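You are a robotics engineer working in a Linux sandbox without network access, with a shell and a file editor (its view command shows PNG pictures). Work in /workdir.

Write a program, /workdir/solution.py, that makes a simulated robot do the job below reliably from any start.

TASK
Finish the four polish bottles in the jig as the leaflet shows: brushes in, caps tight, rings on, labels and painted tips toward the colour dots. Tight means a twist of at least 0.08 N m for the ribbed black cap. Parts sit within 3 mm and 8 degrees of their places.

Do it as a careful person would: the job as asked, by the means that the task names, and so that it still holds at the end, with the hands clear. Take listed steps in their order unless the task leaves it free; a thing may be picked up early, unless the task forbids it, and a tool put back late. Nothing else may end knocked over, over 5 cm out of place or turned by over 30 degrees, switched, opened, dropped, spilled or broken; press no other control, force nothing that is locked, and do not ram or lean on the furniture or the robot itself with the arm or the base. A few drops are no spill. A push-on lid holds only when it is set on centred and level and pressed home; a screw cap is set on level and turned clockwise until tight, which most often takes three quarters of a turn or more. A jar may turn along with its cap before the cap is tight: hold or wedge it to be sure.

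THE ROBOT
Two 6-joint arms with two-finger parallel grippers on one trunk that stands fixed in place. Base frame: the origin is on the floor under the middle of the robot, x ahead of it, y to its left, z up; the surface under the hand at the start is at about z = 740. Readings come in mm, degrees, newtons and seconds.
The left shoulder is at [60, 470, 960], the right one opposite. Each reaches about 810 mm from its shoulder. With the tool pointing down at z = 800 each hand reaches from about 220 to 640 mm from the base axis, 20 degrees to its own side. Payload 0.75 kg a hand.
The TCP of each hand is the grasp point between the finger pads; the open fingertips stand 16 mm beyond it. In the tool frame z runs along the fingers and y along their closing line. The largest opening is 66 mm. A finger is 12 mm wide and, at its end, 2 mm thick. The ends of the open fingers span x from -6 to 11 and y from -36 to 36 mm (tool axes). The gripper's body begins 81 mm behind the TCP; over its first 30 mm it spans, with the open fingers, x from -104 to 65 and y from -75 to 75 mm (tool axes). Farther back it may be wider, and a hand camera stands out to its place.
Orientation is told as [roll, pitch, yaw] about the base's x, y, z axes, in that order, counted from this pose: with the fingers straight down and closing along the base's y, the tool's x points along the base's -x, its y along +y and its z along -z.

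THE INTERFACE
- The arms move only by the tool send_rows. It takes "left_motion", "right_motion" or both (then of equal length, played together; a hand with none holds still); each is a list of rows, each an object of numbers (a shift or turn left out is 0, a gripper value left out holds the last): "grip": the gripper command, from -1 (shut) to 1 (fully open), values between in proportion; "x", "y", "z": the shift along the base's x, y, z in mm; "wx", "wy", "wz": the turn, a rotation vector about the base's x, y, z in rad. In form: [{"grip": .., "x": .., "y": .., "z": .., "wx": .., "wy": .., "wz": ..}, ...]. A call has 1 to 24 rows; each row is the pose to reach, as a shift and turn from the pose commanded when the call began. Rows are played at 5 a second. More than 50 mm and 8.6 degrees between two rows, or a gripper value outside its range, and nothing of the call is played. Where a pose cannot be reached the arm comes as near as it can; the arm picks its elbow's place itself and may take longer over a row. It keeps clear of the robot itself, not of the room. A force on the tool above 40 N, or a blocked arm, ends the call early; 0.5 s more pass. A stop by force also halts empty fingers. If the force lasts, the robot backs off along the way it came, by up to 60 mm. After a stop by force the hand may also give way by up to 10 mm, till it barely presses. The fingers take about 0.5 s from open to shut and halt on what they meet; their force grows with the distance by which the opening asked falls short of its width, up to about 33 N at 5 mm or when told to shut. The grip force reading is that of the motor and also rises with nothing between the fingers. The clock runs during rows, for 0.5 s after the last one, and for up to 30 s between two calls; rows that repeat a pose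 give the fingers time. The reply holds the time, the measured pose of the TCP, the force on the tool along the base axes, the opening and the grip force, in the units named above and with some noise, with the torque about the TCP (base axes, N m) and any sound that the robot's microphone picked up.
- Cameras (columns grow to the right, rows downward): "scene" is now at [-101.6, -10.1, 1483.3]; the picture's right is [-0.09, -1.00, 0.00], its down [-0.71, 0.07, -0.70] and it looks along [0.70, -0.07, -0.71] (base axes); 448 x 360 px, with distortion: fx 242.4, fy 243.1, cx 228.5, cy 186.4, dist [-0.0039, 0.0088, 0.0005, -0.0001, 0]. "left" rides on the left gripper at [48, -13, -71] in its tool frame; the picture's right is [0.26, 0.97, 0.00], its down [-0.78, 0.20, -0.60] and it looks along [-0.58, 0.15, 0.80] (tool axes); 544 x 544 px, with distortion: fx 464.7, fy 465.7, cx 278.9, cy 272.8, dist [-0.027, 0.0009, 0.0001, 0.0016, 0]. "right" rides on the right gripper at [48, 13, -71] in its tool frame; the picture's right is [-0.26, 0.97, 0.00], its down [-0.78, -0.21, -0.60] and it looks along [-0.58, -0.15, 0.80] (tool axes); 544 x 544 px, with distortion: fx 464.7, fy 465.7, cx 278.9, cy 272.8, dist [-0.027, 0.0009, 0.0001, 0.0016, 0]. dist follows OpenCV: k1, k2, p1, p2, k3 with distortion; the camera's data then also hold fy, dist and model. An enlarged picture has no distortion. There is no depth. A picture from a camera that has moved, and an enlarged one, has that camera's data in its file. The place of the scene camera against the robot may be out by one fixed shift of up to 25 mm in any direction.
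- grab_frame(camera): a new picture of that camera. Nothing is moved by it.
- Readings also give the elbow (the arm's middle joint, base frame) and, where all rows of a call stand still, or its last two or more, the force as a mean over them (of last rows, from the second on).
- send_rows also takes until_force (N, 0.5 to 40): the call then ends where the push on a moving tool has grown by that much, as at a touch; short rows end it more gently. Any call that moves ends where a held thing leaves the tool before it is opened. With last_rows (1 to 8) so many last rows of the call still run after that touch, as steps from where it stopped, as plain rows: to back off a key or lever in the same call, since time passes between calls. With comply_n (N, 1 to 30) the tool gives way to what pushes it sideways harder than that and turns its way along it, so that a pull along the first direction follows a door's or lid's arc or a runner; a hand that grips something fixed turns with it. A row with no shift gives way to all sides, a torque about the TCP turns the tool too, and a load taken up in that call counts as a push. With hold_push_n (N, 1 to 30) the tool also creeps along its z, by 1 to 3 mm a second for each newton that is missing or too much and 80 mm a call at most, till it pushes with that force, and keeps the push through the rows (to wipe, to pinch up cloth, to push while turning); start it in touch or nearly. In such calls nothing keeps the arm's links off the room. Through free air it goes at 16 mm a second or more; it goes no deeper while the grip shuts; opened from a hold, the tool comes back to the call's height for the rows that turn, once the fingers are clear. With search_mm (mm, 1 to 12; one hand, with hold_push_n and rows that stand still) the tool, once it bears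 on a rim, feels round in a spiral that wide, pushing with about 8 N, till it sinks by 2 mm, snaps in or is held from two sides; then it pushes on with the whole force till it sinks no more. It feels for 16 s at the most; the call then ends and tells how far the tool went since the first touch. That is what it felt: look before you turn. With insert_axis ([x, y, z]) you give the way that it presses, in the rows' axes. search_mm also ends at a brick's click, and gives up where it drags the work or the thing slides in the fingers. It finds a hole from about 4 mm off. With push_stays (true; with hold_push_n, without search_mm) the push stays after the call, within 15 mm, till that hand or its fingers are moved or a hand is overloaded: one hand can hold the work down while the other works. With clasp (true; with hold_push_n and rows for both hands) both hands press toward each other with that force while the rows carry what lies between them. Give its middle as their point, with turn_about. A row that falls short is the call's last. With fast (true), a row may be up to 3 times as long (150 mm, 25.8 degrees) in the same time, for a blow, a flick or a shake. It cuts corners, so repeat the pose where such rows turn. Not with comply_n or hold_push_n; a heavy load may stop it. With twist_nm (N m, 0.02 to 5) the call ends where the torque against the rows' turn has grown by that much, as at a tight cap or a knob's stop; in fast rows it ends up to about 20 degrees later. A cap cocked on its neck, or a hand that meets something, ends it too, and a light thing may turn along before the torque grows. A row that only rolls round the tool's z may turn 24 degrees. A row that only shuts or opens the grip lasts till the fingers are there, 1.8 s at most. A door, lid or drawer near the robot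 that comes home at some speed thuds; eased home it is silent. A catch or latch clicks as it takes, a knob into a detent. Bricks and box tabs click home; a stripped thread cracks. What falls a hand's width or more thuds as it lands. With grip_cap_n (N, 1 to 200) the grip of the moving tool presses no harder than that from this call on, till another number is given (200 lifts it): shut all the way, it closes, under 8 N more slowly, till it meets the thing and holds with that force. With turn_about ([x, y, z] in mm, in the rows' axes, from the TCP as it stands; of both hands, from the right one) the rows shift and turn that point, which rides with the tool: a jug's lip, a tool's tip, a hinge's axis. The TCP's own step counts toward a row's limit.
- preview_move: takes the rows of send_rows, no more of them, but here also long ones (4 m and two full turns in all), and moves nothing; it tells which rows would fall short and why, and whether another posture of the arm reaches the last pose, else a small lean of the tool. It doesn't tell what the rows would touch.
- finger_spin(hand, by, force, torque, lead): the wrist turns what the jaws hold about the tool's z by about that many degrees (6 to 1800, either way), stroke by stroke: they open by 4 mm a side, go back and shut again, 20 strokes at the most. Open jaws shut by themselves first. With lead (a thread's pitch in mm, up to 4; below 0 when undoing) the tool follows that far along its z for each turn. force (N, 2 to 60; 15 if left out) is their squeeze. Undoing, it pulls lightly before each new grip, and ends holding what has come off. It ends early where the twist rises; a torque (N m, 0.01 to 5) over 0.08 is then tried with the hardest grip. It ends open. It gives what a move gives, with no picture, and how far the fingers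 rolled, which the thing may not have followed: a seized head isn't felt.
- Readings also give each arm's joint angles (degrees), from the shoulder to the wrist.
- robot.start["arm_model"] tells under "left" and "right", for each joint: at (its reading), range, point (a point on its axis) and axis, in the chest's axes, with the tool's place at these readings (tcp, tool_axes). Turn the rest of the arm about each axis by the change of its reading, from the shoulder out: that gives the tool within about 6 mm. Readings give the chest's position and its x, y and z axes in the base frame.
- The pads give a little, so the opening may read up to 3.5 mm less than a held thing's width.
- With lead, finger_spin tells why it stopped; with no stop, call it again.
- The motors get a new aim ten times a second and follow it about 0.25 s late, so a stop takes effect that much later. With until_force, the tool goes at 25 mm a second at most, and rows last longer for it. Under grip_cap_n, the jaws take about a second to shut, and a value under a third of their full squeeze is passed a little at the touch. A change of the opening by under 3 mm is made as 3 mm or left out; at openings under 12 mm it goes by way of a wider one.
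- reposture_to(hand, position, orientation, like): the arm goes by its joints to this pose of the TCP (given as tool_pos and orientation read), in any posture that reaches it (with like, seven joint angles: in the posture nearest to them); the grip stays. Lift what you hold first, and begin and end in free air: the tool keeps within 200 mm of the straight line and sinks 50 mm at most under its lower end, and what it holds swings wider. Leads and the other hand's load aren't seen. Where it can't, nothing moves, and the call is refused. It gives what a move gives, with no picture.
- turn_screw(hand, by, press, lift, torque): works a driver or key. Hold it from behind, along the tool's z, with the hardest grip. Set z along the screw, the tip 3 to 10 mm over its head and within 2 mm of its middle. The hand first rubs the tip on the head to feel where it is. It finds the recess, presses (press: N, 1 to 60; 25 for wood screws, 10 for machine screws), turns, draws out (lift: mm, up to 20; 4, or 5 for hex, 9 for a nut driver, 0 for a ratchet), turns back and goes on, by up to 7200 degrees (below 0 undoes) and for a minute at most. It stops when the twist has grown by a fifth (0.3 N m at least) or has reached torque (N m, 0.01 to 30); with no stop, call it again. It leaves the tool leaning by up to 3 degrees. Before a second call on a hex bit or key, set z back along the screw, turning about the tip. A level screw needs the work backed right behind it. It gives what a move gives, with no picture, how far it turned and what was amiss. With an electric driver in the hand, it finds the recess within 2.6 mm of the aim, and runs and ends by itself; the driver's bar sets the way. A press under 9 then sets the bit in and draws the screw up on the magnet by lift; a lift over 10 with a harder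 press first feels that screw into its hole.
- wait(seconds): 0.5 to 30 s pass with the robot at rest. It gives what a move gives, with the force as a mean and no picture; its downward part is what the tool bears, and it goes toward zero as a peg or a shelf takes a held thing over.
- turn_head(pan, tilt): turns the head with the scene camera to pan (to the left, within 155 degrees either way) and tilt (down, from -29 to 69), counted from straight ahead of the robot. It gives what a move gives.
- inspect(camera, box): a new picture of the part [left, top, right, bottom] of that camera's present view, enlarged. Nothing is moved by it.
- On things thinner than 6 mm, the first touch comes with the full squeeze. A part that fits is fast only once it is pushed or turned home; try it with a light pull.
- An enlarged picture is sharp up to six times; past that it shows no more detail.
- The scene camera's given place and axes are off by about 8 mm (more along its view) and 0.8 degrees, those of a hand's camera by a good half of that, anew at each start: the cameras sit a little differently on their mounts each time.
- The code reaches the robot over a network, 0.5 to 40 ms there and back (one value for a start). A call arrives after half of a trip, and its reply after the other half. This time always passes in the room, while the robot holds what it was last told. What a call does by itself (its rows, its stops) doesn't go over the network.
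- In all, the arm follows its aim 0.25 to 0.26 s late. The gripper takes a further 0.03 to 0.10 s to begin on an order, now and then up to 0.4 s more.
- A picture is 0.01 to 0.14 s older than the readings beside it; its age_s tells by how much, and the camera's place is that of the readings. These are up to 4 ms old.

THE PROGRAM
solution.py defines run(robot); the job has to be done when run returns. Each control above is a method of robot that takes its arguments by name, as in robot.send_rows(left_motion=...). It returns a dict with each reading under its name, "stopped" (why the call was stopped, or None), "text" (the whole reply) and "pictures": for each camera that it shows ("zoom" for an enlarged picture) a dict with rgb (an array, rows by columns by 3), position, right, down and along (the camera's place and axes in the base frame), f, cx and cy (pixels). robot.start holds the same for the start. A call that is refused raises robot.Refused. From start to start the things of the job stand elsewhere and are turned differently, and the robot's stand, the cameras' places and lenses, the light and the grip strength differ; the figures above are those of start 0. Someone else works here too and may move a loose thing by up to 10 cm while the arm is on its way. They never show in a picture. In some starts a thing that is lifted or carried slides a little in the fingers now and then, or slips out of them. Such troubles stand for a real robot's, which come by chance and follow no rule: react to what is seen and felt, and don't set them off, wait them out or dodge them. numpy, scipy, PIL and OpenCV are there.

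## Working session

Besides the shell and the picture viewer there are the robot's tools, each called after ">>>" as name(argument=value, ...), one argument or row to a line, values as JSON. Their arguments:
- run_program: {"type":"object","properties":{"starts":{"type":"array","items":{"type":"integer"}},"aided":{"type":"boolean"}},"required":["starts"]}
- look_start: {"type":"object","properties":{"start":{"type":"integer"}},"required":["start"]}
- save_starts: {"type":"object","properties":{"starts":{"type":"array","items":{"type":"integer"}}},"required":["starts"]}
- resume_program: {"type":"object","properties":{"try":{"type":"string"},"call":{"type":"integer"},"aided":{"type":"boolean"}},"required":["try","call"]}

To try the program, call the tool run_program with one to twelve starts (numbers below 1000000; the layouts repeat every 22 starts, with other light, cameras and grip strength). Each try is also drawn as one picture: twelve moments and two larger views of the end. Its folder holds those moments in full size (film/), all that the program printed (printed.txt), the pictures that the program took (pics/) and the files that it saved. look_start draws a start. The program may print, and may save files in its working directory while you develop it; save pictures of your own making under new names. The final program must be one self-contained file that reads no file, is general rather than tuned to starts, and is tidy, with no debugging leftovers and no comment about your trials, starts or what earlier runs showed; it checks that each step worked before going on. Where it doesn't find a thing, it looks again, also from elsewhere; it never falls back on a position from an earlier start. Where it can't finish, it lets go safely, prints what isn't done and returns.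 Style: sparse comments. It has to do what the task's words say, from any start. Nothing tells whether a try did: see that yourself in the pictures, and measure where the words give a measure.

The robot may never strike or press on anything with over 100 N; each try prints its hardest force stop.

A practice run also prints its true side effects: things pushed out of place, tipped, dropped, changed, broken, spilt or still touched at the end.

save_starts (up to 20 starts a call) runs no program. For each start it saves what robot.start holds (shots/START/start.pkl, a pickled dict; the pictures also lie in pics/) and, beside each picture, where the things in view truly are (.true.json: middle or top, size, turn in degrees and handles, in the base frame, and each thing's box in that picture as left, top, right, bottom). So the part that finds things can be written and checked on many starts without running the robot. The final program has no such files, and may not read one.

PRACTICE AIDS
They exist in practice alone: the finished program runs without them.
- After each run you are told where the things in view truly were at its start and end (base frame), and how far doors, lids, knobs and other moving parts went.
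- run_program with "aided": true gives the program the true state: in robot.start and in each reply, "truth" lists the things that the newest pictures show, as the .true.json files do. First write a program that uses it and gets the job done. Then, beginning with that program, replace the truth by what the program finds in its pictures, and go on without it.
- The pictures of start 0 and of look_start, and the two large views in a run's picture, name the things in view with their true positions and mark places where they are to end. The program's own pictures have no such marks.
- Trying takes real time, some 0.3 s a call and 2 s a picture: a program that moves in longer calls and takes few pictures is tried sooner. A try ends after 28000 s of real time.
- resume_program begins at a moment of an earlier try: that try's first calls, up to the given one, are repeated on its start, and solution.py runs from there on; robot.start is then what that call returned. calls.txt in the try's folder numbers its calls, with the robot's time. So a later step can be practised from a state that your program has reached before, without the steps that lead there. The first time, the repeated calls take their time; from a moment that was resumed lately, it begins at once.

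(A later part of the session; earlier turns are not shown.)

View /workdir/m1.png

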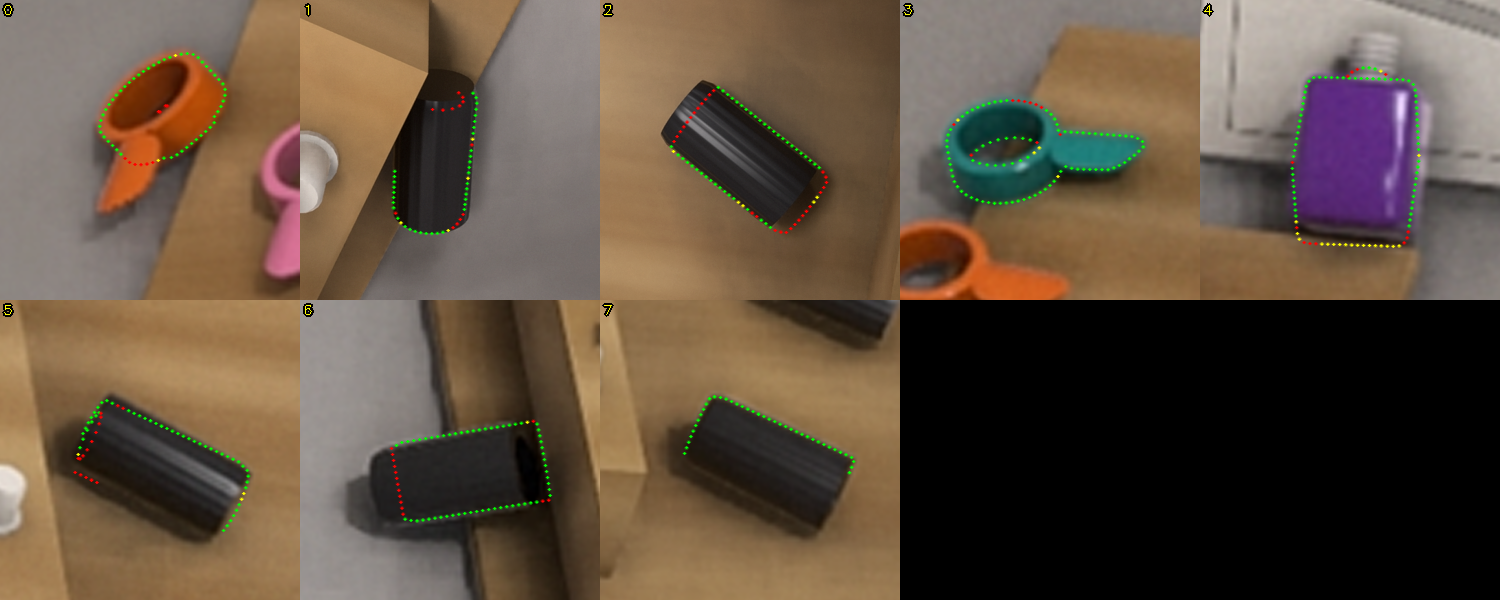

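```bash
cd /workdir; ls; wc -l src/*.py dev/*.py; cat build.py; cat src/00_base.py
```

```text
build.py
dev
layouts.txt
m1.png
m2.png
mont.py
pics
runs
shots
solution.py
src
start0
  174 src/00_base.py
  178 src/10_shapes.py
  220 src/20_vision.py
  171 src/25_find.py
  223 src/30_arm.py
   87 src/40_space.py
   73 src/50_job.py
   17 dev/a1.py
   41 dev/a2.py
   47 dev/a3.py
   13 dev/a4.py
   50 dev/a5.py
   27 dev/a6.py
   19 dev/a7.py
    9 dev/a8.py
   30 dev/b1.py
   55 dev/b2.py
   30 dev/b3.py
   37 dev/collect.py
   33 dev/common.py
   30 dev/kin.py
   36 dev/log.py
   20 dev/plot.py
   58 dev/vis0.py
   38 dev/x0.py
 1716 total
import sys,glob,os
src=''.join(open(f).read() for f in sorted(glob.glob('/workdir/src/[0-9]*.py')))
for extra in sys.argv[1:]: src+='\n\n'+open('/workdir/dev/'+extra+'.py').read()
open('/workdir/solution.py','w').write(src)
compile(src,'solution.py','exec');print(len(src.splitlines()),'lines')
"""Finish four polish bottles in the jig: bottles, brushes, caps, rings.

Lengths are in mm, angles in degrees, poses are 4 x 4 matrices in the base frame.
"""
import itertools
import os

for _name in ("OMP_NUM_THREADS", "OPENBLAS_NUM_THREADS"):
    os.environ.setdefault(_name, "1")

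import cv2
import numpy as np
from scipy.linalg import block_diag
from scipy.spatial import ConvexHull
from scipy.spatial.transform import Rotation

cv2.setNumThreads(1)

TABLE = 740.0
COLOURS = ("pink", "teal", "purple", "orange")
X, Y, Z = np.eye(3)


class Trouble(Exception):
    """A step did not work and has to be planned again."""


# ---------------------------------------------------------------- geometry

def norm(v):
    return np.linalg.norm(v, axis=-1)


def unit(v):
    return v / np.maximum(norm(v), 1e-9)[..., None]


def turn(vec):
    return cv2.Rodrigues(np.radians(np.asarray(vec, float)))[0]


def turn_of(R):
    return np.degrees(Rotation.from_matrix(R).as_rotvec())


def angle(a, b):
    return np.degrees(np.arccos(np.clip(np.sum(unit(a) * unit(b), -1), -1, 1)))


def heading(v):
    return np.degrees(np.arctan2(v[..., 1], v[..., 0]))


def wrap(a, period=360):
    return (a + period / 2) % period - period / 2


def pose(p=(0, 0, 0), R=None):
    T = np.eye(4)
    T[:3, 3] = p
    if R is not None:
        T[:3, :3] = R
    return T


def flat(x, y, z, yaw):
    return pose((x, y, z), turn(Z * yaw))


def inv(T):
    return pose(-T[:3, :3].T @ T[:3, 3], T[:3, :3].T)


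def apply(T, points):
    return np.asarray(points, float) @ T[:3, :3].T + T[:3, 3]


def shifted(T, d):
    T = T.copy()
    T[..., :3, 3] += d
    return T


def moved(T, step, about=None):
    """T after a shift step[:3] and a turn step[3:] about a point."""
    about = T[:3, 3] if about is None else about
    R = turn(step[3:])
    return pose(R @ (T[:3, 3] - about) + about + step[:3], R @ T[:3, :3])


def gap(A, B, about=None):
    """The step that takes B to A."""
    about = B[:3, 3] if about is None else about
    D = A @ inv(B)
    return np.r_[apply(D, about) - about, turn_of(D[:3, :3])]


def screws(axes, through, about):
    """Motion of a point for one degree about each axis, as columns."""
    axes = np.asarray(axes, float)
    return np.hstack([np.radians(np.cross(axes, about - np.asarray(through))), axes]).T


def slides(axes):
    axes = np.asarray(axes, float)
    return np.hstack([axes, 0 * axes]).T


def frame_with_z(z, x_hint=X):
    z = unit(np.asarray(z, float))
    x = x_hint - z * (x_hint @ z)
    x = unit(x if norm(x) > 1e-3 else np.cross(Y, z))
    return np.stack([x, np.cross(z, x), z], 1)


def grid(*axes):
    return np.stack(np.meshgrid(*axes, indexing="ij"), -1).reshape(-1, len(axes)).astype(float)


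def spread(*sigmas):
    return np.diag(np.square(np.array(sigmas, float)))


# -------------------------------------------------------------- kinematics

DOWN = np.diag([-1.0, 1.0, -1.0])
UPPER_ARM = np.array([59.55, 0.0, 300.0])
FOREARM, HAND = 300.0, 199.7
JOINT_LOW = np.array([-170, -95, 24, -100, 14, -166.0])
JOINT_HIGH = np.array([170, 67, 170, 100, 119, 166.0])


def chain(q):
    """Tool pose, joint places and joint axes, counted from the shoulder."""
    R1 = turn(Z * q[0])
    R2 = R1 @ turn(Y * q[1])
    R3 = R2 @ turn(Y * q[2])
    R4 = R3 @ turn(Z * q[3])
    R5 = R4 @ turn(Y * q[4])
    R6 = R5 @ turn(Z * q[5])
    elbow = R2 @ UPPER_ARM
    wrist = elbow + FOREARM * R3[:, 2]
    places = np.array([0 * Z, 0 * Z, elbow, wrist, wrist, wrist])
    axes = np.array([Z, R1[:, 1], R1[:, 1], R3[:, 2], R4[:, 1], R5[:, 2]])
    return pose(wrist + HAND * R6[:, 2], R6), places, axes


def joints_for(T):
    """Joint angles for one or many tool poses; NaN where out of reach."""
    R = T[..., :3, :3]
    w = T[..., :3, 3] - HAND * R[..., 2]
    a = norm(UPPER_ARM)
    c = (norm(w) ** 2 - a * a - FOREARM ** 2) / (2 * a * FOREARM)
    bend = np.arccos(np.where(np.abs(c) <= 1, c, np.nan))
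    crank = np.arctan2(UPPER_ARM[0], UPPER_ARM[2])
    q0 = np.arctan2(w[..., 1], w[..., 0])
    q1 = (np.arctan2(norm(w[..., :2]), w[..., 2]) - crank
          - np.arctan2(FOREARM * np.sin(bend), a + FOREARM * np.cos(bend)))
    q2 = bend + crank
    c0, s0, c1, s1 = np.cos(q0), np.sin(q0), np.cos(q1 + q2), np.sin(q1 + q2)
    M = np.stack([np.stack([c0 * c1, s0 * c1, -s1], -1), np.stack([-s0, c0, 0 * c0], -1),
                  np.stack([c0 * s1, s0 * s1, c1], -1)], -2) @ R
    return np.degrees(np.stack([q0, q1, q2, np.arctan2(M[..., 1, 2], M[..., 0, 2]),
                                np.arccos(np.clip(M[..., 2, 2], -1, 1)),
                                np.arctan2(M[..., 2, 1], -M[..., 2, 0])], -1))


def within_limits(q):
    return np.all((q >= JOINT_LOW) & (q <= JOINT_HIGH), -1)


def aim(azimuth, tilt=0.0, roll=0.0):
    """Tool axes that lean from straight down toward an azimuth."""
    return turn(Z * azimuth) @ turn(-Y * tilt) @ DOWN @ turn(Z * roll)
```

```bash
cd /workdir; cat src/10_shapes.py
```

```text
# ------------------------------------------------------------------ shapes

def circle(r, z, n=32, centre=(0, 0)):
    a = np.arange(n) * 2 * np.pi / n
    return np.stack([centre[0] + r * np.cos(a), centre[1] + r * np.sin(a), np.full(n, float(z))], 1)


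def lathe(*profile):
    return np.vstack([circle(r, z) for r, z in profile])


def block(xs, ys, zs, rounding=0.0):
    if not rounding:
        return grid(xs, ys, zs)
    lats = np.radians([0, 30, 60, 90])
    ball = np.vstack([circle(np.cos(a), np.sin(a), 16)[:5] for a in lats])
    sides = grid(*[(-1, 1)] * 3)
    cores = grid(xs, ys, zs) - rounding * sides
    return np.unique(np.round(cores[:, None] + rounding * ball * sides[:, None], 3).reshape(-1, 3), axis=0)


def skin(xs, ys, zs, step):
    points = grid(*[np.linspace(a, b, int((b - a) / step) + 2) for a, b in (xs, ys, zs)])
    return points[np.any((points == points.min(0)) | (points == points.max(0)), 1)]


FACETS = unit(np.vstack([circle(1, 0, 16), circle(1, 1, 8), circle(1, -1, 8), Z, -Z]))


class Solid:
    """A convex piece: its corner points, its bounding planes and the tone that it shows."""

    def __init__(self, points, tone=None, traced=True):
        self.points, self.tone, self.traced = np.asarray(points, float), tone, traced
        own = ConvexHull(self.points).equations[:, :3] if len(points) <= 16 else np.zeros((0, 3))
        self.normals = np.unique(np.round(np.vstack([own, FACETS]), 4), axis=0)
        self.extent = (self.points @ self.normals.T).max(0)
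        self.centre = (self.points.min(0) + self.points.max(0)) / 2
        self.radius = norm(self.points - self.centre).max()

    def distance(self, points):
        return (points @ self.normals.T - self.extent).max(-1)

    def surface(self, step=5.0):
        """Points spread over its faces."""
        spans = zip(self.points.min(0), self.points.max(0))
        rays = skin(*spans, step) - self.points.mean(0)
        slope = np.maximum(rays @ self.normals.T, 1e-9)
        return self.points.mean(0) + rays * ((self.extent - self.points.mean(0) @ self.normals.T) / slope).min(1)[:, None]

    def entry(self, origin, rays, grow=0.0):
        """How far along each ray it enters the solid; infinite if it misses."""
        slope = rays @ self.normals.T
        at = (self.extent + grow - origin @ self.normals.T) / np.where(np.abs(slope) < 1e-9, 1e-9, slope)
        enter = np.where(slope < 0, at, 0).max(-1)
        return np.where(enter < np.where(slope >= 0, at, np.inf).min(-1), enter, np.inf)


class Mark:
    """A closed line on a face, with the tone to its left; a bore's rim shows only through its window."""

    def __init__(self, points, facing=Z, tone=None, step=2.0, window=None):
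        points = np.asarray(points, float)
        sides = np.roll(points, -1, 0) - points
        counts = np.maximum(1, np.round(norm(sides) / step)).astype(int)
        self.points = np.vstack([p + s * ((np.arange(n) + 0.5) / n)[:, None]
                                 for p, s, n in zip(points, sides, counts)])
        self.along = np.repeat(unit(sides), counts, 0)
        self.facing, self.tone, self.window = np.asarray(facing, float), tone, window


class Shape:
    """Solids and marks, with the attitudes in which the thing may be found."""

    def __init__(self, name, solids, marks=(), step=1.5, attitudes=()):
        self.name, self.solids, self.marks, self.step = name, solids, list(marks), step
        self.attitudes, self.tone = attitudes, solids[0].tone
        self.points = np.vstack([s.points for s in solids])
        self.radius = norm(self.points).max()
        self.surface = np.vstack([solid.surface() for solid in solids]) if len(attitudes) else self.points


class Body:
    """A shape with its pose and the covariance of that pose."""

    def __init__(self, shape, T, cov=None):
        self.shape, self.T = shape, T
        self.cov = spread(5, 5, 5, 5, 5, 5) if cov is None else cov

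    @property
    def at(self):
        return self.T[:3, 3]


def square(x, y, a, b, z):
    return [(x - a, y - b, z), (x + a, y - b, z), (x + a, y + b, z), (x - a, y + b, z)]


JIG_TOP = TABLE + 25
POCKET_DEPTH = 17.0
POCKETS = np.array([((i - 1.5) * 72, 3, 0) for i in range(4)])
DOTS = POCKETS + (-18, -26, 0)
JIG = Shape("jig", [Solid(block((-150, 150), (-33, 33), (-25, 0)), traced=False)],
            [Mark(square(0, 0, 150, 33, 0), step=5)]
            + [Mark(square(x, y, 14.85, 14.85, 0), step=3.3) for x, y, _ in POCKETS]
            + [Mark(circle(6.9, 0, 20, dot), tone=colour) for dot, colour in zip(DOTS, COLOURS)])


def attitudes(*groups):
    return np.array([turn(Z * azimuth) @ turn(Y * tilt) @ turn(Z * spin)
                     for tilts, azimuths, spins in groups for tilt, azimuth, spin in grid(tilts, azimuths, spins)])


def around(step, end=360):
    return np.arange(0, end, step)


BOTTLE_ATTITUDES = attitudes(([0], around(10, 90), [0]), ([90], around(12), [0]),
                             ([22, 48, 70], around(20), [0, 30, 60]))
RING_ATTITUDES = attitudes(([0, 180], around(15), [0]), ([25], around(60), around(20)),
                           ([90], around(20), [-70, 70]))
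LABEL = np.array([(-10, -14.2, -6.6), (10, -14.2, -6.6), (10, -14.2, 7.4), (-10, -14.2, 7.4)])


def bottle(colour, labelled=False):
    """The label is on its -y face."""
    solids = [Solid(block((-14, 14), (-14, 14), (-24, 12), 3), colour), Solid(lathe((6.2, 12.5), (6.2, 24)), "white")]
    marks = [Mark(circle(4.2, 24, 16))] + [Mark(LABEL, -Y, "white")] * labelled
    return Shape("bottle", solids, marks, attitudes=BOTTLE_ATTITUDES)


def ring(colour):
    """The painted tip points along -y."""
    edge = ((5.4, -14), (6.3, -16.5), (6.8, -20), (6.5, -29), (5.1, -32.4), (2.7, -35.2), (0.6, -36.6), (0, -14))
    nail = [(side * x, y, 5.4 - 3.4 * (x / 6.8) ** 2) for x, y in edge for side in (-1, 1)]
    marks = [Mark(circle(10.9, z)[::-1], tone=colour, window=(10.9, -z)) for z in (-5, 5)]
    return Shape("ring", [Solid(lathe((14, -5), (14, 5)), colour), Solid(nail, colour)], marks,
                 attitudes=RING_ATTITUDES)


CAP = Shape("cap", [Solid(lathe((9.9, -18), (9.9, 15.4), (8.9, 18)), "black")],
            [Mark(circle(8.9, 18, 16)), Mark(circle(6.6, -18, 16)[::-1], -Z, "black")],
            attitudes=attitudes(([0], [0], [0]), ([90], around(10, 180), [0]), ([68], around(20), [0])))
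BRUSH_HEAD = [Solid(lathe((4.5, 14.1), (4.5, 25), (3.75, 26)), "white"), Solid(lathe((6, 12.6), (6, 14.1)), "white")]
BRUSH = Shape("brush", BRUSH_HEAD, step=1.0)
BOTTLE_BOARD = Shape("board", [Solid(block((-135, 135), (-75, 75), (-8, 0), 1), "wood")], step=6)
BRUSH_BOARD = Shape("board", [Solid(block((-135, 135), (-70, 70), (-8, 0), 1), "wood"),
                              Solid(block((-125, 125), (21, 51), (0, 42)), "wood", traced=False)],
                    [Mark(square(0, 36, 125, 15, 42), step=6)], step=6)
RACK_HOLES = np.array([(x, 36, 29.4) for x in (-99, -33, 33, 99)])


def finger(side, opening):
    h = opening / 2
    corners = np.vstack([grid((-1.6, 8.4), (h, h + 1.8), (16,)), grid((-28.6, 28), (h + 7.5,), (-60,)),
                         grid((-25, 23.6), (h + 35.3,), (-60,))])
    return corners * (1, side, 1)


def fingers(opening):
    return Shape("fingers", [Solid(finger(side, opening), "black") for side in (-1, 1)])


HAND_BODY = np.vstack([skin((-30, 30), (-78, 78), (-105, -78), 24), skin((40, 68), (-27, 27), (-100, -70), 24),
                       skin((-115, -30), (-27, 27), (-145, -100), 30), circle(42, -150, 8), circle(42, -210, 8)])


def finger_points(opening):
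    points = []
    for side in (-1, 1):
        tip, root = finger(side, opening).reshape(2, 2, 2, 3)
        root = root.swapaxes(0, 1)
        for z in (16, 11, 6, 0, -7, -15, -24, -35, -48, -60):
            back, front = tip + (root - tip) * (16 - z) / 76
            points += [back + (front - back) * k for k in np.linspace(0, 1, 4)]
    return np.vstack(points)
```

```bash
cd /workdir; cat src/20_vision.py
```

```text
# ------------------------------------------------------------------ vision

def ramp(value, low, high):
    return np.clip((value - low) / (high - low), 0, 1)


def white_balance(rgb):
    """Channel gains that give the plain surroundings one and the same warm grey."""
    pixels = np.float32(rgb[::3, ::3]).reshape(-1, 3)
    top = pixels.max(1)
    plain = pixels[(top > 0.6 * np.percentile(top, 85)) & (pixels.min(1) > 0.7 * top)]
    return np.float32((1, 0.95, 0.93)) / np.median(plain / plain[:, :1], 0)


class View:
    """An undistorted picture with the pose of its camera."""

    def __init__(self, rgb, f, centre, T, screens=(), play=1.5):
        self.image = np.float32(rgb) * np.float32(160 / max(np.percentile(rgb[::4, ::4].max(2), 85), 60))
        self.f, self.centre, self.T, self.screens = f, np.array(centre, float), T, list(screens)
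        self.size = np.array(rgb.shape[1::-1])
        self.play, self.tones = play, {}

    @property
    def eye(self):
        return self.T[:3, 3]

    def project(self, points):
        p = (points - self.eye) @ self.T[:3, :3]
        return self.f * p[..., :2] / np.maximum(p[..., 2:], 1.0) + self.centre

    def rays(self, uv):
        uv = np.asarray(uv, float)
        return unit(np.concatenate([(uv - self.centre) / self.f, np.ones_like(uv[..., :1])], -1)) @ self.T[:3, :3].T

    def on_level(self, uv, z):
        rays = self.rays(uv)
        return self.eye + rays * ((z - self.eye[2]) / np.minimum(rays[..., 2], -1e-3))[..., None]

    def scale(self, point):
        """Pixels for a millimetre at that place."""
        return self.f / np.maximum((point - self.eye) @ self.T[:3, 2], 1.0)

    def shows(self, uv, border=3):
        return np.all((uv >= border) & (uv < self.size - border), -1)

    def tone(self, name):
        """For each pixel, how well it matches a tone, from 0 to 1."""
        if not self.tones:
            self.smooth = cv2.GaussianBlur(self.image, (0, 0), 0.8)
            self.tones["hsv"] = cv2.split(cv2.cvtColor(self.smooth, cv2.COLOR_RGB2HSV))
        if name not in self.tones:
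            self.tones[name] = np.float32(tone_match(name, *self.tones["hsv"]))
        return self.tones[name]

    def blobs(self, name, least):
        _, _, stats, centres = cv2.connectedComponentsWithStats(np.uint8(self.tone(name) > 0.5))
        keep = np.flatnonzero(stats[1:, 4] >= least) + 1
        return centres[keep], stats[keep, 4]


def tone_match(name, hue, sat, value):
    def band(middle, width):
        return ramp(np.abs(wrap(hue - middle)), width + 4, width - 4)

    if name == "black":
        return ramp(value + sat * value, 125, 85)
    if name == "white":
        return ramp(sat, 0.35, 0.2) * ramp(value, 60, 100)
    lit = ramp(sat * value, 8, 20)
    if name == "pink":
        return band(335, 22) * ramp(sat, 0.22, 0.34) * lit
    if name == "teal":
        return band(178, 30) * ramp(sat, 0.22, 0.38) * lit
    if name == "purple":
        return band(275, 28) * ramp(sat, 0.25, 0.4) * lit
    if name == "orange":
        return band(12, 14) * ramp(sat, 0.58, 0.7) * lit
    return band(33, 10) * ramp(sat, 0.28, 0.4) * lit


def sample(image, uv):
    uv = np.float32(uv)
    return cv2.remap(image, uv[..., 0], uv[..., 1], cv2.INTER_LINEAR, borderMode=cv2.BORDER_REPLICATE)


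def hidden(eye, points, bodies, tones=None, skip=None, grow=1.5):
    """Which points lie behind one of the bodies, or before one of their own tone."""
    reach = norm(points - eye)
    rays = (points - eye) / reach[:, None]
    out = np.zeros(len(points), bool)
    for body in bodies:
        origin, local = apply(inv(body.T), eye), rays @ body.T[:3, :3]
        for solid in body.shape.solids:
            to = solid.centre - origin
            near = np.flatnonzero(to @ to - (local @ to) ** 2 < (solid.radius + grow) ** 2)
            if skip is not None:
                near = near[skip[near] != id(solid)]
            if len(near):
                entry = solid.entry(origin, local[near], grow)
                out[near] |= entry < reach[near] - 2 * grow - 0.5
                if tones is not None and solid.tone:
                    out[near] |= np.isfinite(entry) & (tones[near] == solid.tone)
    return out


def outline(view, shape, T, others=()):
    """Points on the visible edges of a shape, their outward normals in the picture, their tones."""
    pieces = []
    for solid in shape.solids:
        if solid.traced:
            points = apply(T, solid.points)
            uv = view.project(points)
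            loop = cv2.convexHull(np.float32(uv), returnPoints=False)[:, 0]
            loop = np.r_[loop, loop[0]]
            run = np.r_[0, np.cumsum(norm(np.diff(uv[loop], axis=0)) + 1e-6)]
            count = int(np.clip(run[-1] / view.scale(points.mean(0)) / shape.step, 12, 160))
            at = np.interp((np.arange(count) + 0.5) / count * run[-1], run, np.arange(len(run)))
            a, b = points[loop[at.astype(int)]], points[loop[at.astype(int) + 1]]
            pieces.append((a + (b - a) * (at % 1)[:, None], unit(b - a), solid.tone, id(solid)))
    for mark in shape.marks:
        rays = unit(apply(inv(T), view.eye) - mark.points)
        rise = rays @ mark.facing
        keep = rise > 0.15
        if mark.window:
            radius, level = mark.window
            keep = norm((mark.points * rays[:, 2:] + rays * (level - mark.points[:, 2:]))[:, :2]) < radius * abs(rise)
        along = -mark.along * np.sign(rise)[:, None] @ T[:3, :3].T
        pieces.append((apply(T, mark.points[keep]), along[keep], mark.tone, id(shape.solids[0]) if mark.window else 0))
    counts = [len(piece[0]) for piece in pieces]
    points, along = (np.vstack([piece[i] for piece in pieces]) for i in (0, 1))
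    tones = np.repeat(np.array([piece[2] for piece in pieces], object), counts)
    owners = np.repeat([piece[3] for piece in pieces], counts)
    uv = view.project(points)
    normals = unit(view.project(points + 0.1 * along) - uv)[:, ::-1] * (1, -1)
    keep = view.shows(uv) & ~hidden(view.eye, points, others, tones)
    traced = owners != 0
    if len(shape.solids) > 1:
        keep &= ~hidden(view.eye, points, [Body(shape, T)], np.where(traced, tones, None), owners, 0.1)
    return points[keep], normals[keep], tones[keep]


def find_edges(view, uv, normals, tones, radius):
    """Offset along each normal to the likeliest edge, and how clear that edge is."""
    view.tone("black")
    pitch = max(0.5, radius / 12, min(radius, 5) / 4)
    steps = np.arange(-radius - 5 * pitch, radius + 5.1 * pitch, pitch)
    line = uv[:, None] + normals[:, None] * steps[:, None]
    aside = normals[:, None, ::-1] * (1.5, -1.5)
    profile = sum(sample(view.smooth, line + k * aside) for k in (-1, 0, 1)) / 3
    slope = norm(profile[:, 2:] - profile[:, :-2]) / np.sqrt(2 * pitch)
    before, here, after = slope[:, 3:-5], slope[:, 4:-4], slope[:, 5:-3]
    clear = ramp(here, 1.2, 6) * ((here >= before) & (here > after))
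    for tone in set(tones) - {None}:
        rows = tones == tone
        match = profile[rows].max(2) if tone == "black" else sample(view.tone(tone), line[rows])
        inside = (match[:, :-10] + match[:, 2:-8]) / 2
        outside = (match[:, 8:-2] + match[:, 10:]) / 2
        if tone == "black":
            clear[rows] *= ramp(inside / (outside + 5), 0.95, 0.7) * ramp(inside, 135, 95)
        else:
            least = 0.8 * inside if tone == "white" else 0.5 * (1 - outside)
            clear[rows] *= np.maximum(ramp(inside - outside, 0, 0.5), least)
    offsets = steps[5:-5]
    best = (clear * np.minimum(here, 40) ** 0.3 * np.exp(-(offsets / radius) ** 2)).argmax(1)
    a, b, c, clear = (m[np.arange(len(uv)), best] for m in (before, here, after, clear))
    return offsets[best] + pitch * np.clip((a - c) / np.minimum(2 * (a - 2 * b + c), -1e-6), -1, 1), clear


def pixel_motion(view, points, normals, about):
    """How far points move along their normals in the picture for each part of a step."""
    p = (points - view.eye) @ view.T[:3, :3]
    g = np.c_[normals, -np.sum(normals * p[:, :2], 1) / p[:, 2]] * (view.f / p[:, 2:]) @ view.T[:3, :3].T
    return np.hstack([g, np.radians(np.cross(points - about, g))])


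class Fit:
    """A shape drawn onto the edges in pictures, starting from a guess with its covariance.

    The pose is the one that the first picture shows; each other camera may be off a little.
    """

    def __init__(self, views, shape, guess, cov, others=(), reach=4.0, start=None):
        self.shape, self.T, self.cov = shape, guess if start is None else start, cov
        self.score, self.count = 0.0, 0
        prior = np.linalg.inv(block_diag(cov, *[spread(*[view.play] * 3, 0.3, 0.3, 0.3) for view in views[1:]]))
        slips = np.zeros((len(views), 6))
        for stage in np.geomspace(reach, 0.6, int(2.5 + 2 * np.log(reach / 0.6))):
            traces = [self.trace(view, moved(self.T, slip), stage, others) for view, slip in zip(views, slips)]
            counts = [len(trace[0]) for trace in traces]
            if counts[0] < 10:
                return
            points, motion, offset, clear = (np.concatenate(column) for column in zip(*traces))
            source = np.repeat(np.arange(len(views)), counts)
            J = np.hstack([motion] + [motion * (source == i)[:, None] for i in range(1, len(views))])
            drift = np.r_[gap(self.T, guess, self.T[:3, 3]), slips[1:].ravel()]
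            step = np.zeros(len(prior))
            for width in (0.4, 0.25, 0.15, 0.15):
                weight = 11 * clear / (1 + ((offset - J @ step) / width) ** 2)
                info = (J.T * weight) @ J
                step = np.linalg.solve(info + prior, (J.T * weight) @ offset - prior @ drift)
            self.T = moved(self.T, step[:6])
            slips[1:] += step[6:].reshape(-1, 6)
        self.good = clear / (1 + ((offset - J @ step) / 0.5) ** 4)
        self.scores = [self.good[source == i].sum() / max(count, 1) for i, count in enumerate(counts)]
        self.score, self.count = self.good.sum() / (len(points) + 2), counts[0]
        self.info, self.cov = info[:6, :6], np.linalg.inv(info + prior)[:6, :6]
        self.poses = [moved(self.T, slip) for slip in slips]
        self.points, self.source = points, source

    def trace(self, view, T, reach, others):
        """Edge points, how they move and how far off they are, in units of the search radius."""
        points, normals, tones = outline(view, self.shape, T, view.screens + list(others))
        if not len(points):
            return points, np.zeros((0, 6)), np.zeros(0), np.zeros(0)
        radius = max(2.0, reach * view.scale(T[:3, 3]))
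        offset, clear = find_edges(view, view.project(points), normals, tones, radius)
        return points, pixel_motion(view, points, normals, T[:3, 3]) / radius, offset / radius, clear
```

```bash
cd /workdir; cat src/25_find.py
```

```text
def spot_jig(view, guess=None, cov=None):
    """The pose of the jig that puts its dots on blobs of their colours, or None."""
    spots = []
    for colour in COLOURS:
        uv, area = view.blobs(colour, 15)
        places = view.on_level(uv, JIG_TOP)
        slant = np.abs(view.rays(uv)[:, 2]) / (view.rays(uv) @ view.T[:3, 2])
        size = area / view.scale(places) ** 2 / slant
        spots.append([None] + [spot for spot in zip(uv, places, size) if 60 < spot[2] < 300][:6])
    best = (0, None)
    for choice in itertools.product(*spots):
        have = [i for i in range(4) if choice[i] is not None]
        if len(have) >= 3:
            places = np.array([choice[i][1] for i in have])
            line, origin = np.polyfit(DOTS[have, 0], places, 1)
            miss = norm(places - origin - DOTS[have, :1] * line).max()
            worth = len(have) - miss / 4 - 6 * abs(norm(line) - 1)
            if worth > best[0]:
                T = flat(*origin, heading(line)) @ pose((0, -DOTS[0, 1], 0))
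                best = (worth, T, have, np.array([choice[i][0] for i in have]))
    if best[0] < 1:
        return None
    _, T, have, uv = best
    if guess is None or norm(T[:3, 3] - guess[:3, 3]) > 80:
        return T
    T, prior = guess, np.linalg.inv(cov)
    for _ in range(5):
        points = apply(T, DOTS[have])
        J = np.vstack([pixel_motion(view, points, np.tile(n, (len(have), 1)), T[:3, 3]) for n in np.eye(2)])
        miss = (uv - view.project(points)).T.ravel()
        T = moved(T, np.linalg.solve(J.T @ J + prior, J.T @ miss - prior @ gap(T, guess, T[:3, 3])))
    return T


def spot_board(view, shape, others):
    """Fits a board to the largest patch of wood."""
    wood = cv2.morphologyEx(np.uint8(view.tone("wood") > 0.5), cv2.MORPH_OPEN, np.ones((5, 5)))
    patches = cv2.findContours(wood, cv2.RETR_EXTERNAL, cv2.CHAIN_APPROX_SIMPLE)[0]
    if not patches:
        return None
    border = view.on_level(max(patches, key=cv2.contourArea)[:, 0], TABLE + 8)
    (x, y), (a, b), yaw = cv2.minAreaRect(np.float32(border[:, :2]))
    cov = spread(20, 20, 8, 1, 1, 5)
    fits = [Fit([view], shape, flat(x, y, TABLE + 8, yaw + 90 * (b > a) + flip), cov, others, 25) for flip in (0, 180)]
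    best = max(fits, key=lambda fit: fit.score)
    return best if best.score > 0.45 else None


def floor_at(point, supports):
    for body in supports:
        solid = body.shape.solids[0]
        if solid.distance(np.r_[apply(inv(body.T), point)[:2], solid.centre[2]]) < 0:
            return body.at[2]
    return TABLE


def levelled(shape, T, within=10):
    """The pose made exactly upright or lying if it nearly is, else None."""
    R = T[:3, :3]
    axes = {"bottle": (X, -X, Y, -Y, Z), "ring": (Z, -Z), "cap": (Z, -Z, unit(R[2] * (1, 1, 0)))}.get(shape.name, ())
    for axis in axes:
        tilt = angle(R @ axis, Z)
        if tilt < within and norm(axis) > 0:
            return pose(T[:3, 3], turn(unit(np.cross(R @ axis, Z)) * tilt) @ R)
    return None


def grounded(shape, T, eye, floor):
    """The pose slid along the line of sight till the thing touches that level."""
    ray = T[:3, 3] - eye
    return shifted(T, ray / ray[2] * (floor - apply(T, shape.points)[:, 2].min()))


def at_rest(views, shape, T, others, supports, reach):
    """Fits of a thing that stands or lies level, or else leans on something, marked down as far as they are unlikely."""
    level, eye = levelled(shape, T), views[0].eye
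    fits = []
    if level is not None:
        for floor in {TABLE} | {body.at[2] for body in supports}:
            guess = grounded(shape, level, eye, floor)
            if any(floor_at(guess[:3, 3] + d, supports) == floor for d in circle(4, 0, 4)):
                fits.append(Fit(views, shape, guess, spread(6, 6, 0.8, 0.4, 0.4, 10), others, reach + 1))
    if level is None or angle(level[:3, 2], T[:3, 2]) > 3:
        fit = Fit(views, shape, grounded(shape, T, eye, TABLE), spread(8, 8, 3, 10, 10, 12), others, reach)
        fit = Fit(views, shape, grounded(shape, fit.T, eye, TABLE), spread(6, 6, 1.5, 8, 8, 8), others, 1.5, fit.T)
        filled = apply(fit.T, shape.surface)
        nearest = min(solid.distance(apply(inv(body.T), filled)).min()
                      for body in supports for solid in body.shape.solids)
        fit.score -= 0.03 + 0.07 * ramp(nearest, 2, 5) + 0.2 * ramp(-nearest, 2, 6)
        fits.append(fit)
    for fit in fits:
        fit.score -= 0.05 * (shape.name == "ring" and fit.T[2, 2] < 0.5)
    return fits


def stamp(canvas, uv, value):
    cv2.fillConvexPoly(canvas, np.int32(np.round(cv2.convexHull(np.float32(uv)) * 8)), value, shift=3)


def proposals(view, shape, at, span, others, count):
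    """Poses near a point in which the shape covers the most of its tone."""
    half = int(shape.radius * 1.15 + 2)
    size = 2 * (half + int(span)) + 1
    patch = View(np.zeros((size, size, 3), np.uint8), norm(at - view.eye), (size // 2, size // 2),
                 pose(view.eye, frame_with_z(at - view.eye, view.T[:3, 0])))
    pixels = grid(range(size), range(size))[:, ::-1]
    rays = patch.rays(pixels)
    uv = view.project(view.eye + 100 * rays).reshape(size, size, 2)
    blur = max(0.4 * view.scale(at), 0.3)
    own, white = (sample(cv2.GaussianBlur(view.tone(name), (0, 0), blur), uv) for name in (shape.tone, "white"))
    if shape.name == "cap":
        own = cv2.morphologyEx(own, cv2.MORPH_CLOSE, np.ones((4, 4)))
    if shape.name == "bottle":
        own = np.maximum(own, white * cv2.morphologyEx(own, cv2.MORPH_CLOSE, np.ones((17, 17))) * 0.6)
    tones = np.full(len(rays), shape.tone, object)
    known = view.shows(uv) & ~hidden(view.eye, view.eye + (patch.f - 8) * rays, view.screens + others,
                                     tones, grow=0.5).reshape(size, size)
    evidence = [np.float32((own - 0.3) * known), np.float32(0.7 * (white - 0.5) * known)]
    found = []
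    for R in shape.attitudes:
        T, canvas = pose(at, R), np.zeros((size, size), np.uint8)
        for solid in sorted(shape.solids, key=lambda solid: -norm(apply(T, solid.centre) - view.eye)):
            stamp(canvas, patch.project(apply(T, solid.points)), 1 + (solid.tone != shape.tone))
        rims = [np.float32(patch.project(apply(T, mark.points))) for mark in shape.marks if mark.window]
        if rims:
            area, hole = cv2.intersectConvexConvex(*map(cv2.convexHull, rims))
            if area > 4:
                stamp(canvas, hole, 0)
        canvas = canvas[size // 2 - half:size // 2 + half + 1, size // 2 - half:size // 2 + half + 1]
        match = sum(cv2.matchTemplate(evidence[i - 1], np.float32(canvas == i), cv2.TM_CCORR)
                    for i in range(1, canvas.max() + 1))
        _, worth, _, corner = cv2.minMaxLoc(match)
        found.append((worth, pose(view.eye + patch.f * patch.rays(np.add(corner, half)), R)))
    chosen = {True: [], False: []}
    for worth, T in sorted(found, key=lambda option: -option[0]):
        steady = levelled(shape, T) is not None
        group = chosen[steady]
        if worth > 50 and len(group) < count and all(differ(shape, T, U) for U in group):
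            group.append(T)
    return chosen[True] + chosen[False]


def differ(shape, A, B):
    if norm(A[:3, 3] - B[:3, 3]) > 6:
        return True
    R = A[:3, :3].T @ B[:3, :3]
    spin = abs(wrap(heading(R[:, 0]), 90 if shape.name == "bottle" else 360))
    return R[2, 2] < 0.92 or (spin > 22 and shape.name in ("bottle", "ring"))


def turned_over(T):
    return T @ pose(R=turn(X * 180))


def detect(views, shape, at, span, others, supports):
    """The best fit of a thing that rests near a point, or None."""
    fits = []
    for view in views[:2]:
        for T in proposals(view, shape, at, span, others, 5 if shape.name == "bottle" else 3):
            tries = at_rest([view], shape, T, others, supports, 3.5)
            fits += sorted(tries, key=lambda fit: -fit.score)[:2]
    starts = []
    for fit in sorted(fits, key=lambda fit: -fit.score):
        if fit.score > 0.2 and len(starts) < 6 and all(differ(shape, fit.T, T) for T in starts):
            starts.append(fit.T)
    if shape.name == "cap":
        starts = starts[:4] + [turned_over(T) for T in starts[:4]]
    fits = [fit for T in starts for fit in at_rest(views, shape, T, others, supports, 3.0)]
    return max(fits, key=lambda fit: fit.score, default=None)
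```

```bash
cd /workdir; cat src/30_arm.py
```

```text
# ------------------------------------------------------- cameras and arms

def picture_pose(picture):
    axes = np.array([picture[name] for name in ("right", "down", "along")], float).T
    return pose(picture["position"], Rotation.from_matrix(axes).as_matrix())


class Camera:
    """Subclasses tell where it is, given the errors found so far."""

    def __init__(self, robot, name, sigmas):
        self.robot, self.name, self.sigmas = robot, name, np.array(sigmas, float)
        self.errors, self.cov = np.zeros(len(sigmas)), np.diag(self.sigmas ** 2)
        self.lens = robot.start["pictures"][name]
        self.size = np.array(self.lens["rgb"].shape[1::-1])
        self.balance, self.q = white_balance(self.lens["rgb"]), None

    def screens(self):
        return []

    def pixel(self, point):
        p = apply(inv(self.place(self.q)), point)
        return self.lens["f"] * p[..., :2] / np.maximum(p[..., 2:], 1) + (self.lens["cx"], self.lens["cy"])

    def look(self, at=None, span=None):
        """The whole view, or the part of it that shows a ball of that radius."""
        corner, size = np.zeros(2), self.size
        if at is not None:
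            depth = max(apply(inv(self.place(self.q)), at)[2], 1)
            size = self.size * np.clip(2 * span * self.lens["f"] / depth / self.size.min(), 1 / 6, 1)
            corner = np.clip(self.pixel(at) - size / 2, 0, self.size - size)
        box = [int(v) for v in np.round(np.r_[corner, corner + size])]
        picture = self.robot.inspect(camera=self.name, box=box)["pictures"]["zoom"]
        view = View(picture["rgb"] * self.balance, picture["f"], (picture["cx"], picture["cy"]),
                    self.place(self.q), self.screens())
        view.camera, view.q = self, self.q
        return view

    def doubt(self, q, about):
        """Covariance of the pose that a thing at that place seems to have."""
        J = self.jacobian(q, about)
        return J @ self.cov @ J.T + self.jitter(q, about)

    def jitter(self, q, about):
        J = np.hstack([slides(np.eye(3)), screws(np.eye(3), self.place(q)[:3, 3], about)])
        return J @ spread(0.4, 0.4, 0.4, *[self.wobble] * 3) @ J.T


class Head(Camera):
    wobble = 0.02

    def __init__(self, robot):
        super().__init__(robot, "scene", [15, 15, 15, 0.8, 0.8, 0.8])
        self.given = picture_pose(self.lens)

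    def place(self, q):
        return moved(self.given, self.errors)

    def jacobian(self, q, about):
        return np.hstack([slides(np.eye(3)), screws(np.eye(3), self.place(q)[:3, 3], about)])


FRICTION = np.array([0.27, 0.68, 0.42, 0.12, 0.15, 0.27])
GIVE = np.array([0.0, 0.16, 0.15, 0.75, 0.35, 0.0])


def sag(q):
    """How far the command has to lead each joint to bear the arm's weight."""
    T, places, axes = chain(q)
    links = ((1, 0.8, places[2] / 2), (2, 0.7, (places[2] + places[3]) / 2),
             (5, 0.9, places[3] + 90 * T[:3, 2] - 5 * T[:3, 0]))
    lean = np.cross(Z, axes)
    return GIVE * 9.81e-3 * sum(mass * np.sum((centre - places) * lean, 1) * (np.arange(6) <= last)
                                for last, mass, centre in links)


class Arm(Camera):
    """Its errors: six joint offsets, a shift of the shoulder, a step of the camera on its mount."""
    wobble = 0.15

    def __init__(self, robot, name):
        super().__init__(robot, name, [1.5, 1.5, 1.5, 3, 3, 3, 6, 6, 4, 4, 4, 4, 0.5, 0.5, 0.5])
        self.side = 1 if name == "left" else -1
        self.shoulder = np.array([60.0, 470.0 * self.side, 960.0])
        self.read(robot.start)
        self.slack, self.grip, self.load = np.zeros(6), 1.0, None
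        self.order = self.lead(self.q)
        axes = self.nominal(self.q)[:3, :3].T @ picture_pose(self.lens)[:3, :3]
        self.given = pose((48.05, -12.72 * self.side, -70.95), axes)

    def read(self, reply):
        R = Rotation.from_euler("xyz", reply[self.name + "_orientation"], degrees=True).as_matrix() @ DOWN
        q = joints_for(pose(np.array(reply[self.name + "_tool_pos"]) - self.shoulder, R))
        told = np.array(reply[self.name + "_joint angles"])[[0, 1, 3, 4, 5, 6]]
        told = told * ((-1, 1, 1, -1, 1, -1) if self.side > 0 else 1)
        self.q = q if np.all(np.abs(q - told) < 1.5) else told
        self.opening = reply[self.name + "_opening"]
        self.stopped = reply.get("stopped")
        self.reply = reply

    def nominal(self, q):
        return shifted(chain(q)[0], self.shoulder)

    def lead(self, q):
        return self.nominal(q + sag(q) + FRICTION * self.slack)

    def tool(self, q=None):
        return shifted(self.nominal((self.q if q is None else q) + self.errors[:6]), self.errors[6:9])

    def joints(self, T):
        return joints_for(shifted(T, -self.shoulder - self.errors[6:9])) - self.errors[:6]

    def mount(self):
        return moved(self.given, self.errors[9:])

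    def place(self, q):
        return self.tool(q) @ self.mount()

    def jacobian(self, q, about):
        T, places, axes = chain(q + self.errors[:6])
        return np.hstack([screws(axes, places + self.shoulder + self.errors[6:9], about), slides(np.eye(3)),
                          slides(T[:3, :3].T), screws(T[:3, :3].T, self.place(q)[:3, 3], about)])

    def screens(self):
        return [Body(fingers(self.opening), self.tool())]

    def play(self, orders, grips=None, **options):
        """Sends commanded poses, split up as far as the limits on rows ask."""
        rows, last = [], self.order
        for i, order in enumerate(orders):
            step = gap(order, last)
            count = int(max(norm(step[:3]) / 48, norm(step[3:]) / 8.3)) + 1
            rows += [(moved(last, step * k / count), self.grip if grips is None else grips[i])
                     for k in range(1, count + 1)]
            last = order
        for first in range(0, len(rows), 24):
            batch = rows[first:first + 24]
            steps = [gap(order, self.order) * np.r_[1, 1, 1, [np.pi / 180] * 3] for order, _ in batch]
            motion = [dict(zip(("x", "y", "z", "wx", "wy", "wz", "grip"), map(float, (*step, grip))))
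                      for step, (_, grip) in zip(steps, batch)]
            self.read(self.robot.send_rows(**{self.name + "_motion": motion}, **options))
            self.order, self.grip = batch[-1]
            if self.stopped:
                self.slack = np.zeros(6)
                self.order = self.lead(self.q)
                return False
        return True

    def follow(self, path, free=True, hold=1, **options):
        """Runs through joint angles, leading each joint by its friction and its sag."""
        orders, last = [], self.q
        for q in path:
            self.slack = np.where(np.abs(q - last) > 0.02, np.sign(q - last), self.slack)
            orders.append(self.lead(q))
            last = q
        done = self.play(orders + orders[-1:] * hold, **options)
        if free:
            self.order = self.lead(self.q)
        return done

    def sweep(self, *corners, pace=40.0):
        """Joint angles along a path through the corners, easing in and out."""
        corners = np.array([self.q, *corners])
        lengths = np.max(np.abs(np.diff(corners, axis=0)) * (10, 10, 7, 5, 5, 5), 1) + 1e-6
        run = np.r_[0, np.cumsum(lengths)]
        count = int(run[-1] / pace + 2)
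        pace_of = np.minimum(1, np.minimum(np.arange(count) + 1, count - np.arange(count) - 0.6) / 2.5)
        at = np.cumsum(pace_of) / pace_of.sum() * run[-1]
        return np.stack([np.interp(at, run, corners[:, j]) for j in range(6)], 1)

    def set_opening(self, opening, hold=3, **options):
        self.play([self.order] * (1 + hold), [np.clip(opening / 33 - 1, -1, 1)] * (1 + hold), **options)


class Calibration:
    """Finds the errors of arms and cameras from pictures of the fingers and of flat things."""

    def __init__(self, cameras):
        self.cameras, self.sightings, self.places, self.marks = cameras, [], [], {}

    def mark(self, body):
        """From now on the body counts as a landmark that lies at a new place."""
        self.marks[body] = len(self.places)
        self.places.append(body.T)

    def add(self, view, fit, body=None):
        """Takes in a fit of a landmark or, with none given, of the fingers."""
        cov = np.linalg.inv(fit.info + np.eye(6) * 1e-4) + spread(*[0.15 if fit.shape.name != "board" else 0.6] * 3, 0.1, 0.1, 0.1)
        self.sightings.append((view.camera, view.q, inv(view.T) @ fit.T, cov, self.marks.get(body)))
        self.solve()
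        view.T = view.camera.place(view.q)
        for body, index in self.marks.items():
            body.T = self.places[index]

    def solve(self):
        ends = np.cumsum([0] + [len(camera.errors) for camera in self.cameras])
        spans = {camera: slice(a, b) for camera, a, b in zip(self.cameras, ends, ends[1:])}
        sigmas = np.concatenate([camera.sigmas for camera in self.cameras] + [[1e3] * 3] * len(self.places))
        level = np.eye(6)[:, [0, 1, 5]]
        for _ in range(3):
            H = np.diag(sigmas ** -2.0)
            g = H @ np.concatenate([camera.errors for camera in self.cameras] + [np.zeros(3)] * len(self.places))
            for camera, q, seen, cov, index in self.sightings:
                seen = camera.place(q) @ seen
                about = seen[:3, 3]
                J = np.zeros((6, len(sigmas)))
                J[:, spans[camera]] = camera.jacobian(q, about)
                if index is None:
                    J[:, spans[camera]][:, :9] = 0
                    miss = -gap(camera.tool(q), seen)
                else:
                    J[:, ends[-1] + 3 * index:][:, :3] = -level
                    miss, cov = -gap(self.places[index], seen), cov + camera.jitter(q, about)
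                W = np.linalg.inv(cov)
                W /= np.sqrt(1 + miss @ W @ miss / 12)
                H += J.T @ W @ J
                g += J.T @ W @ miss
            step = -np.linalg.solve(H, g)
            for camera, span in spans.items():
                camera.errors, camera.cov = camera.errors + step[span], np.linalg.inv(H[span, span])
            self.places = [moved(T, level @ d) for T, d in zip(self.places, step[ends[-1]:].reshape(-1, 3))]
```

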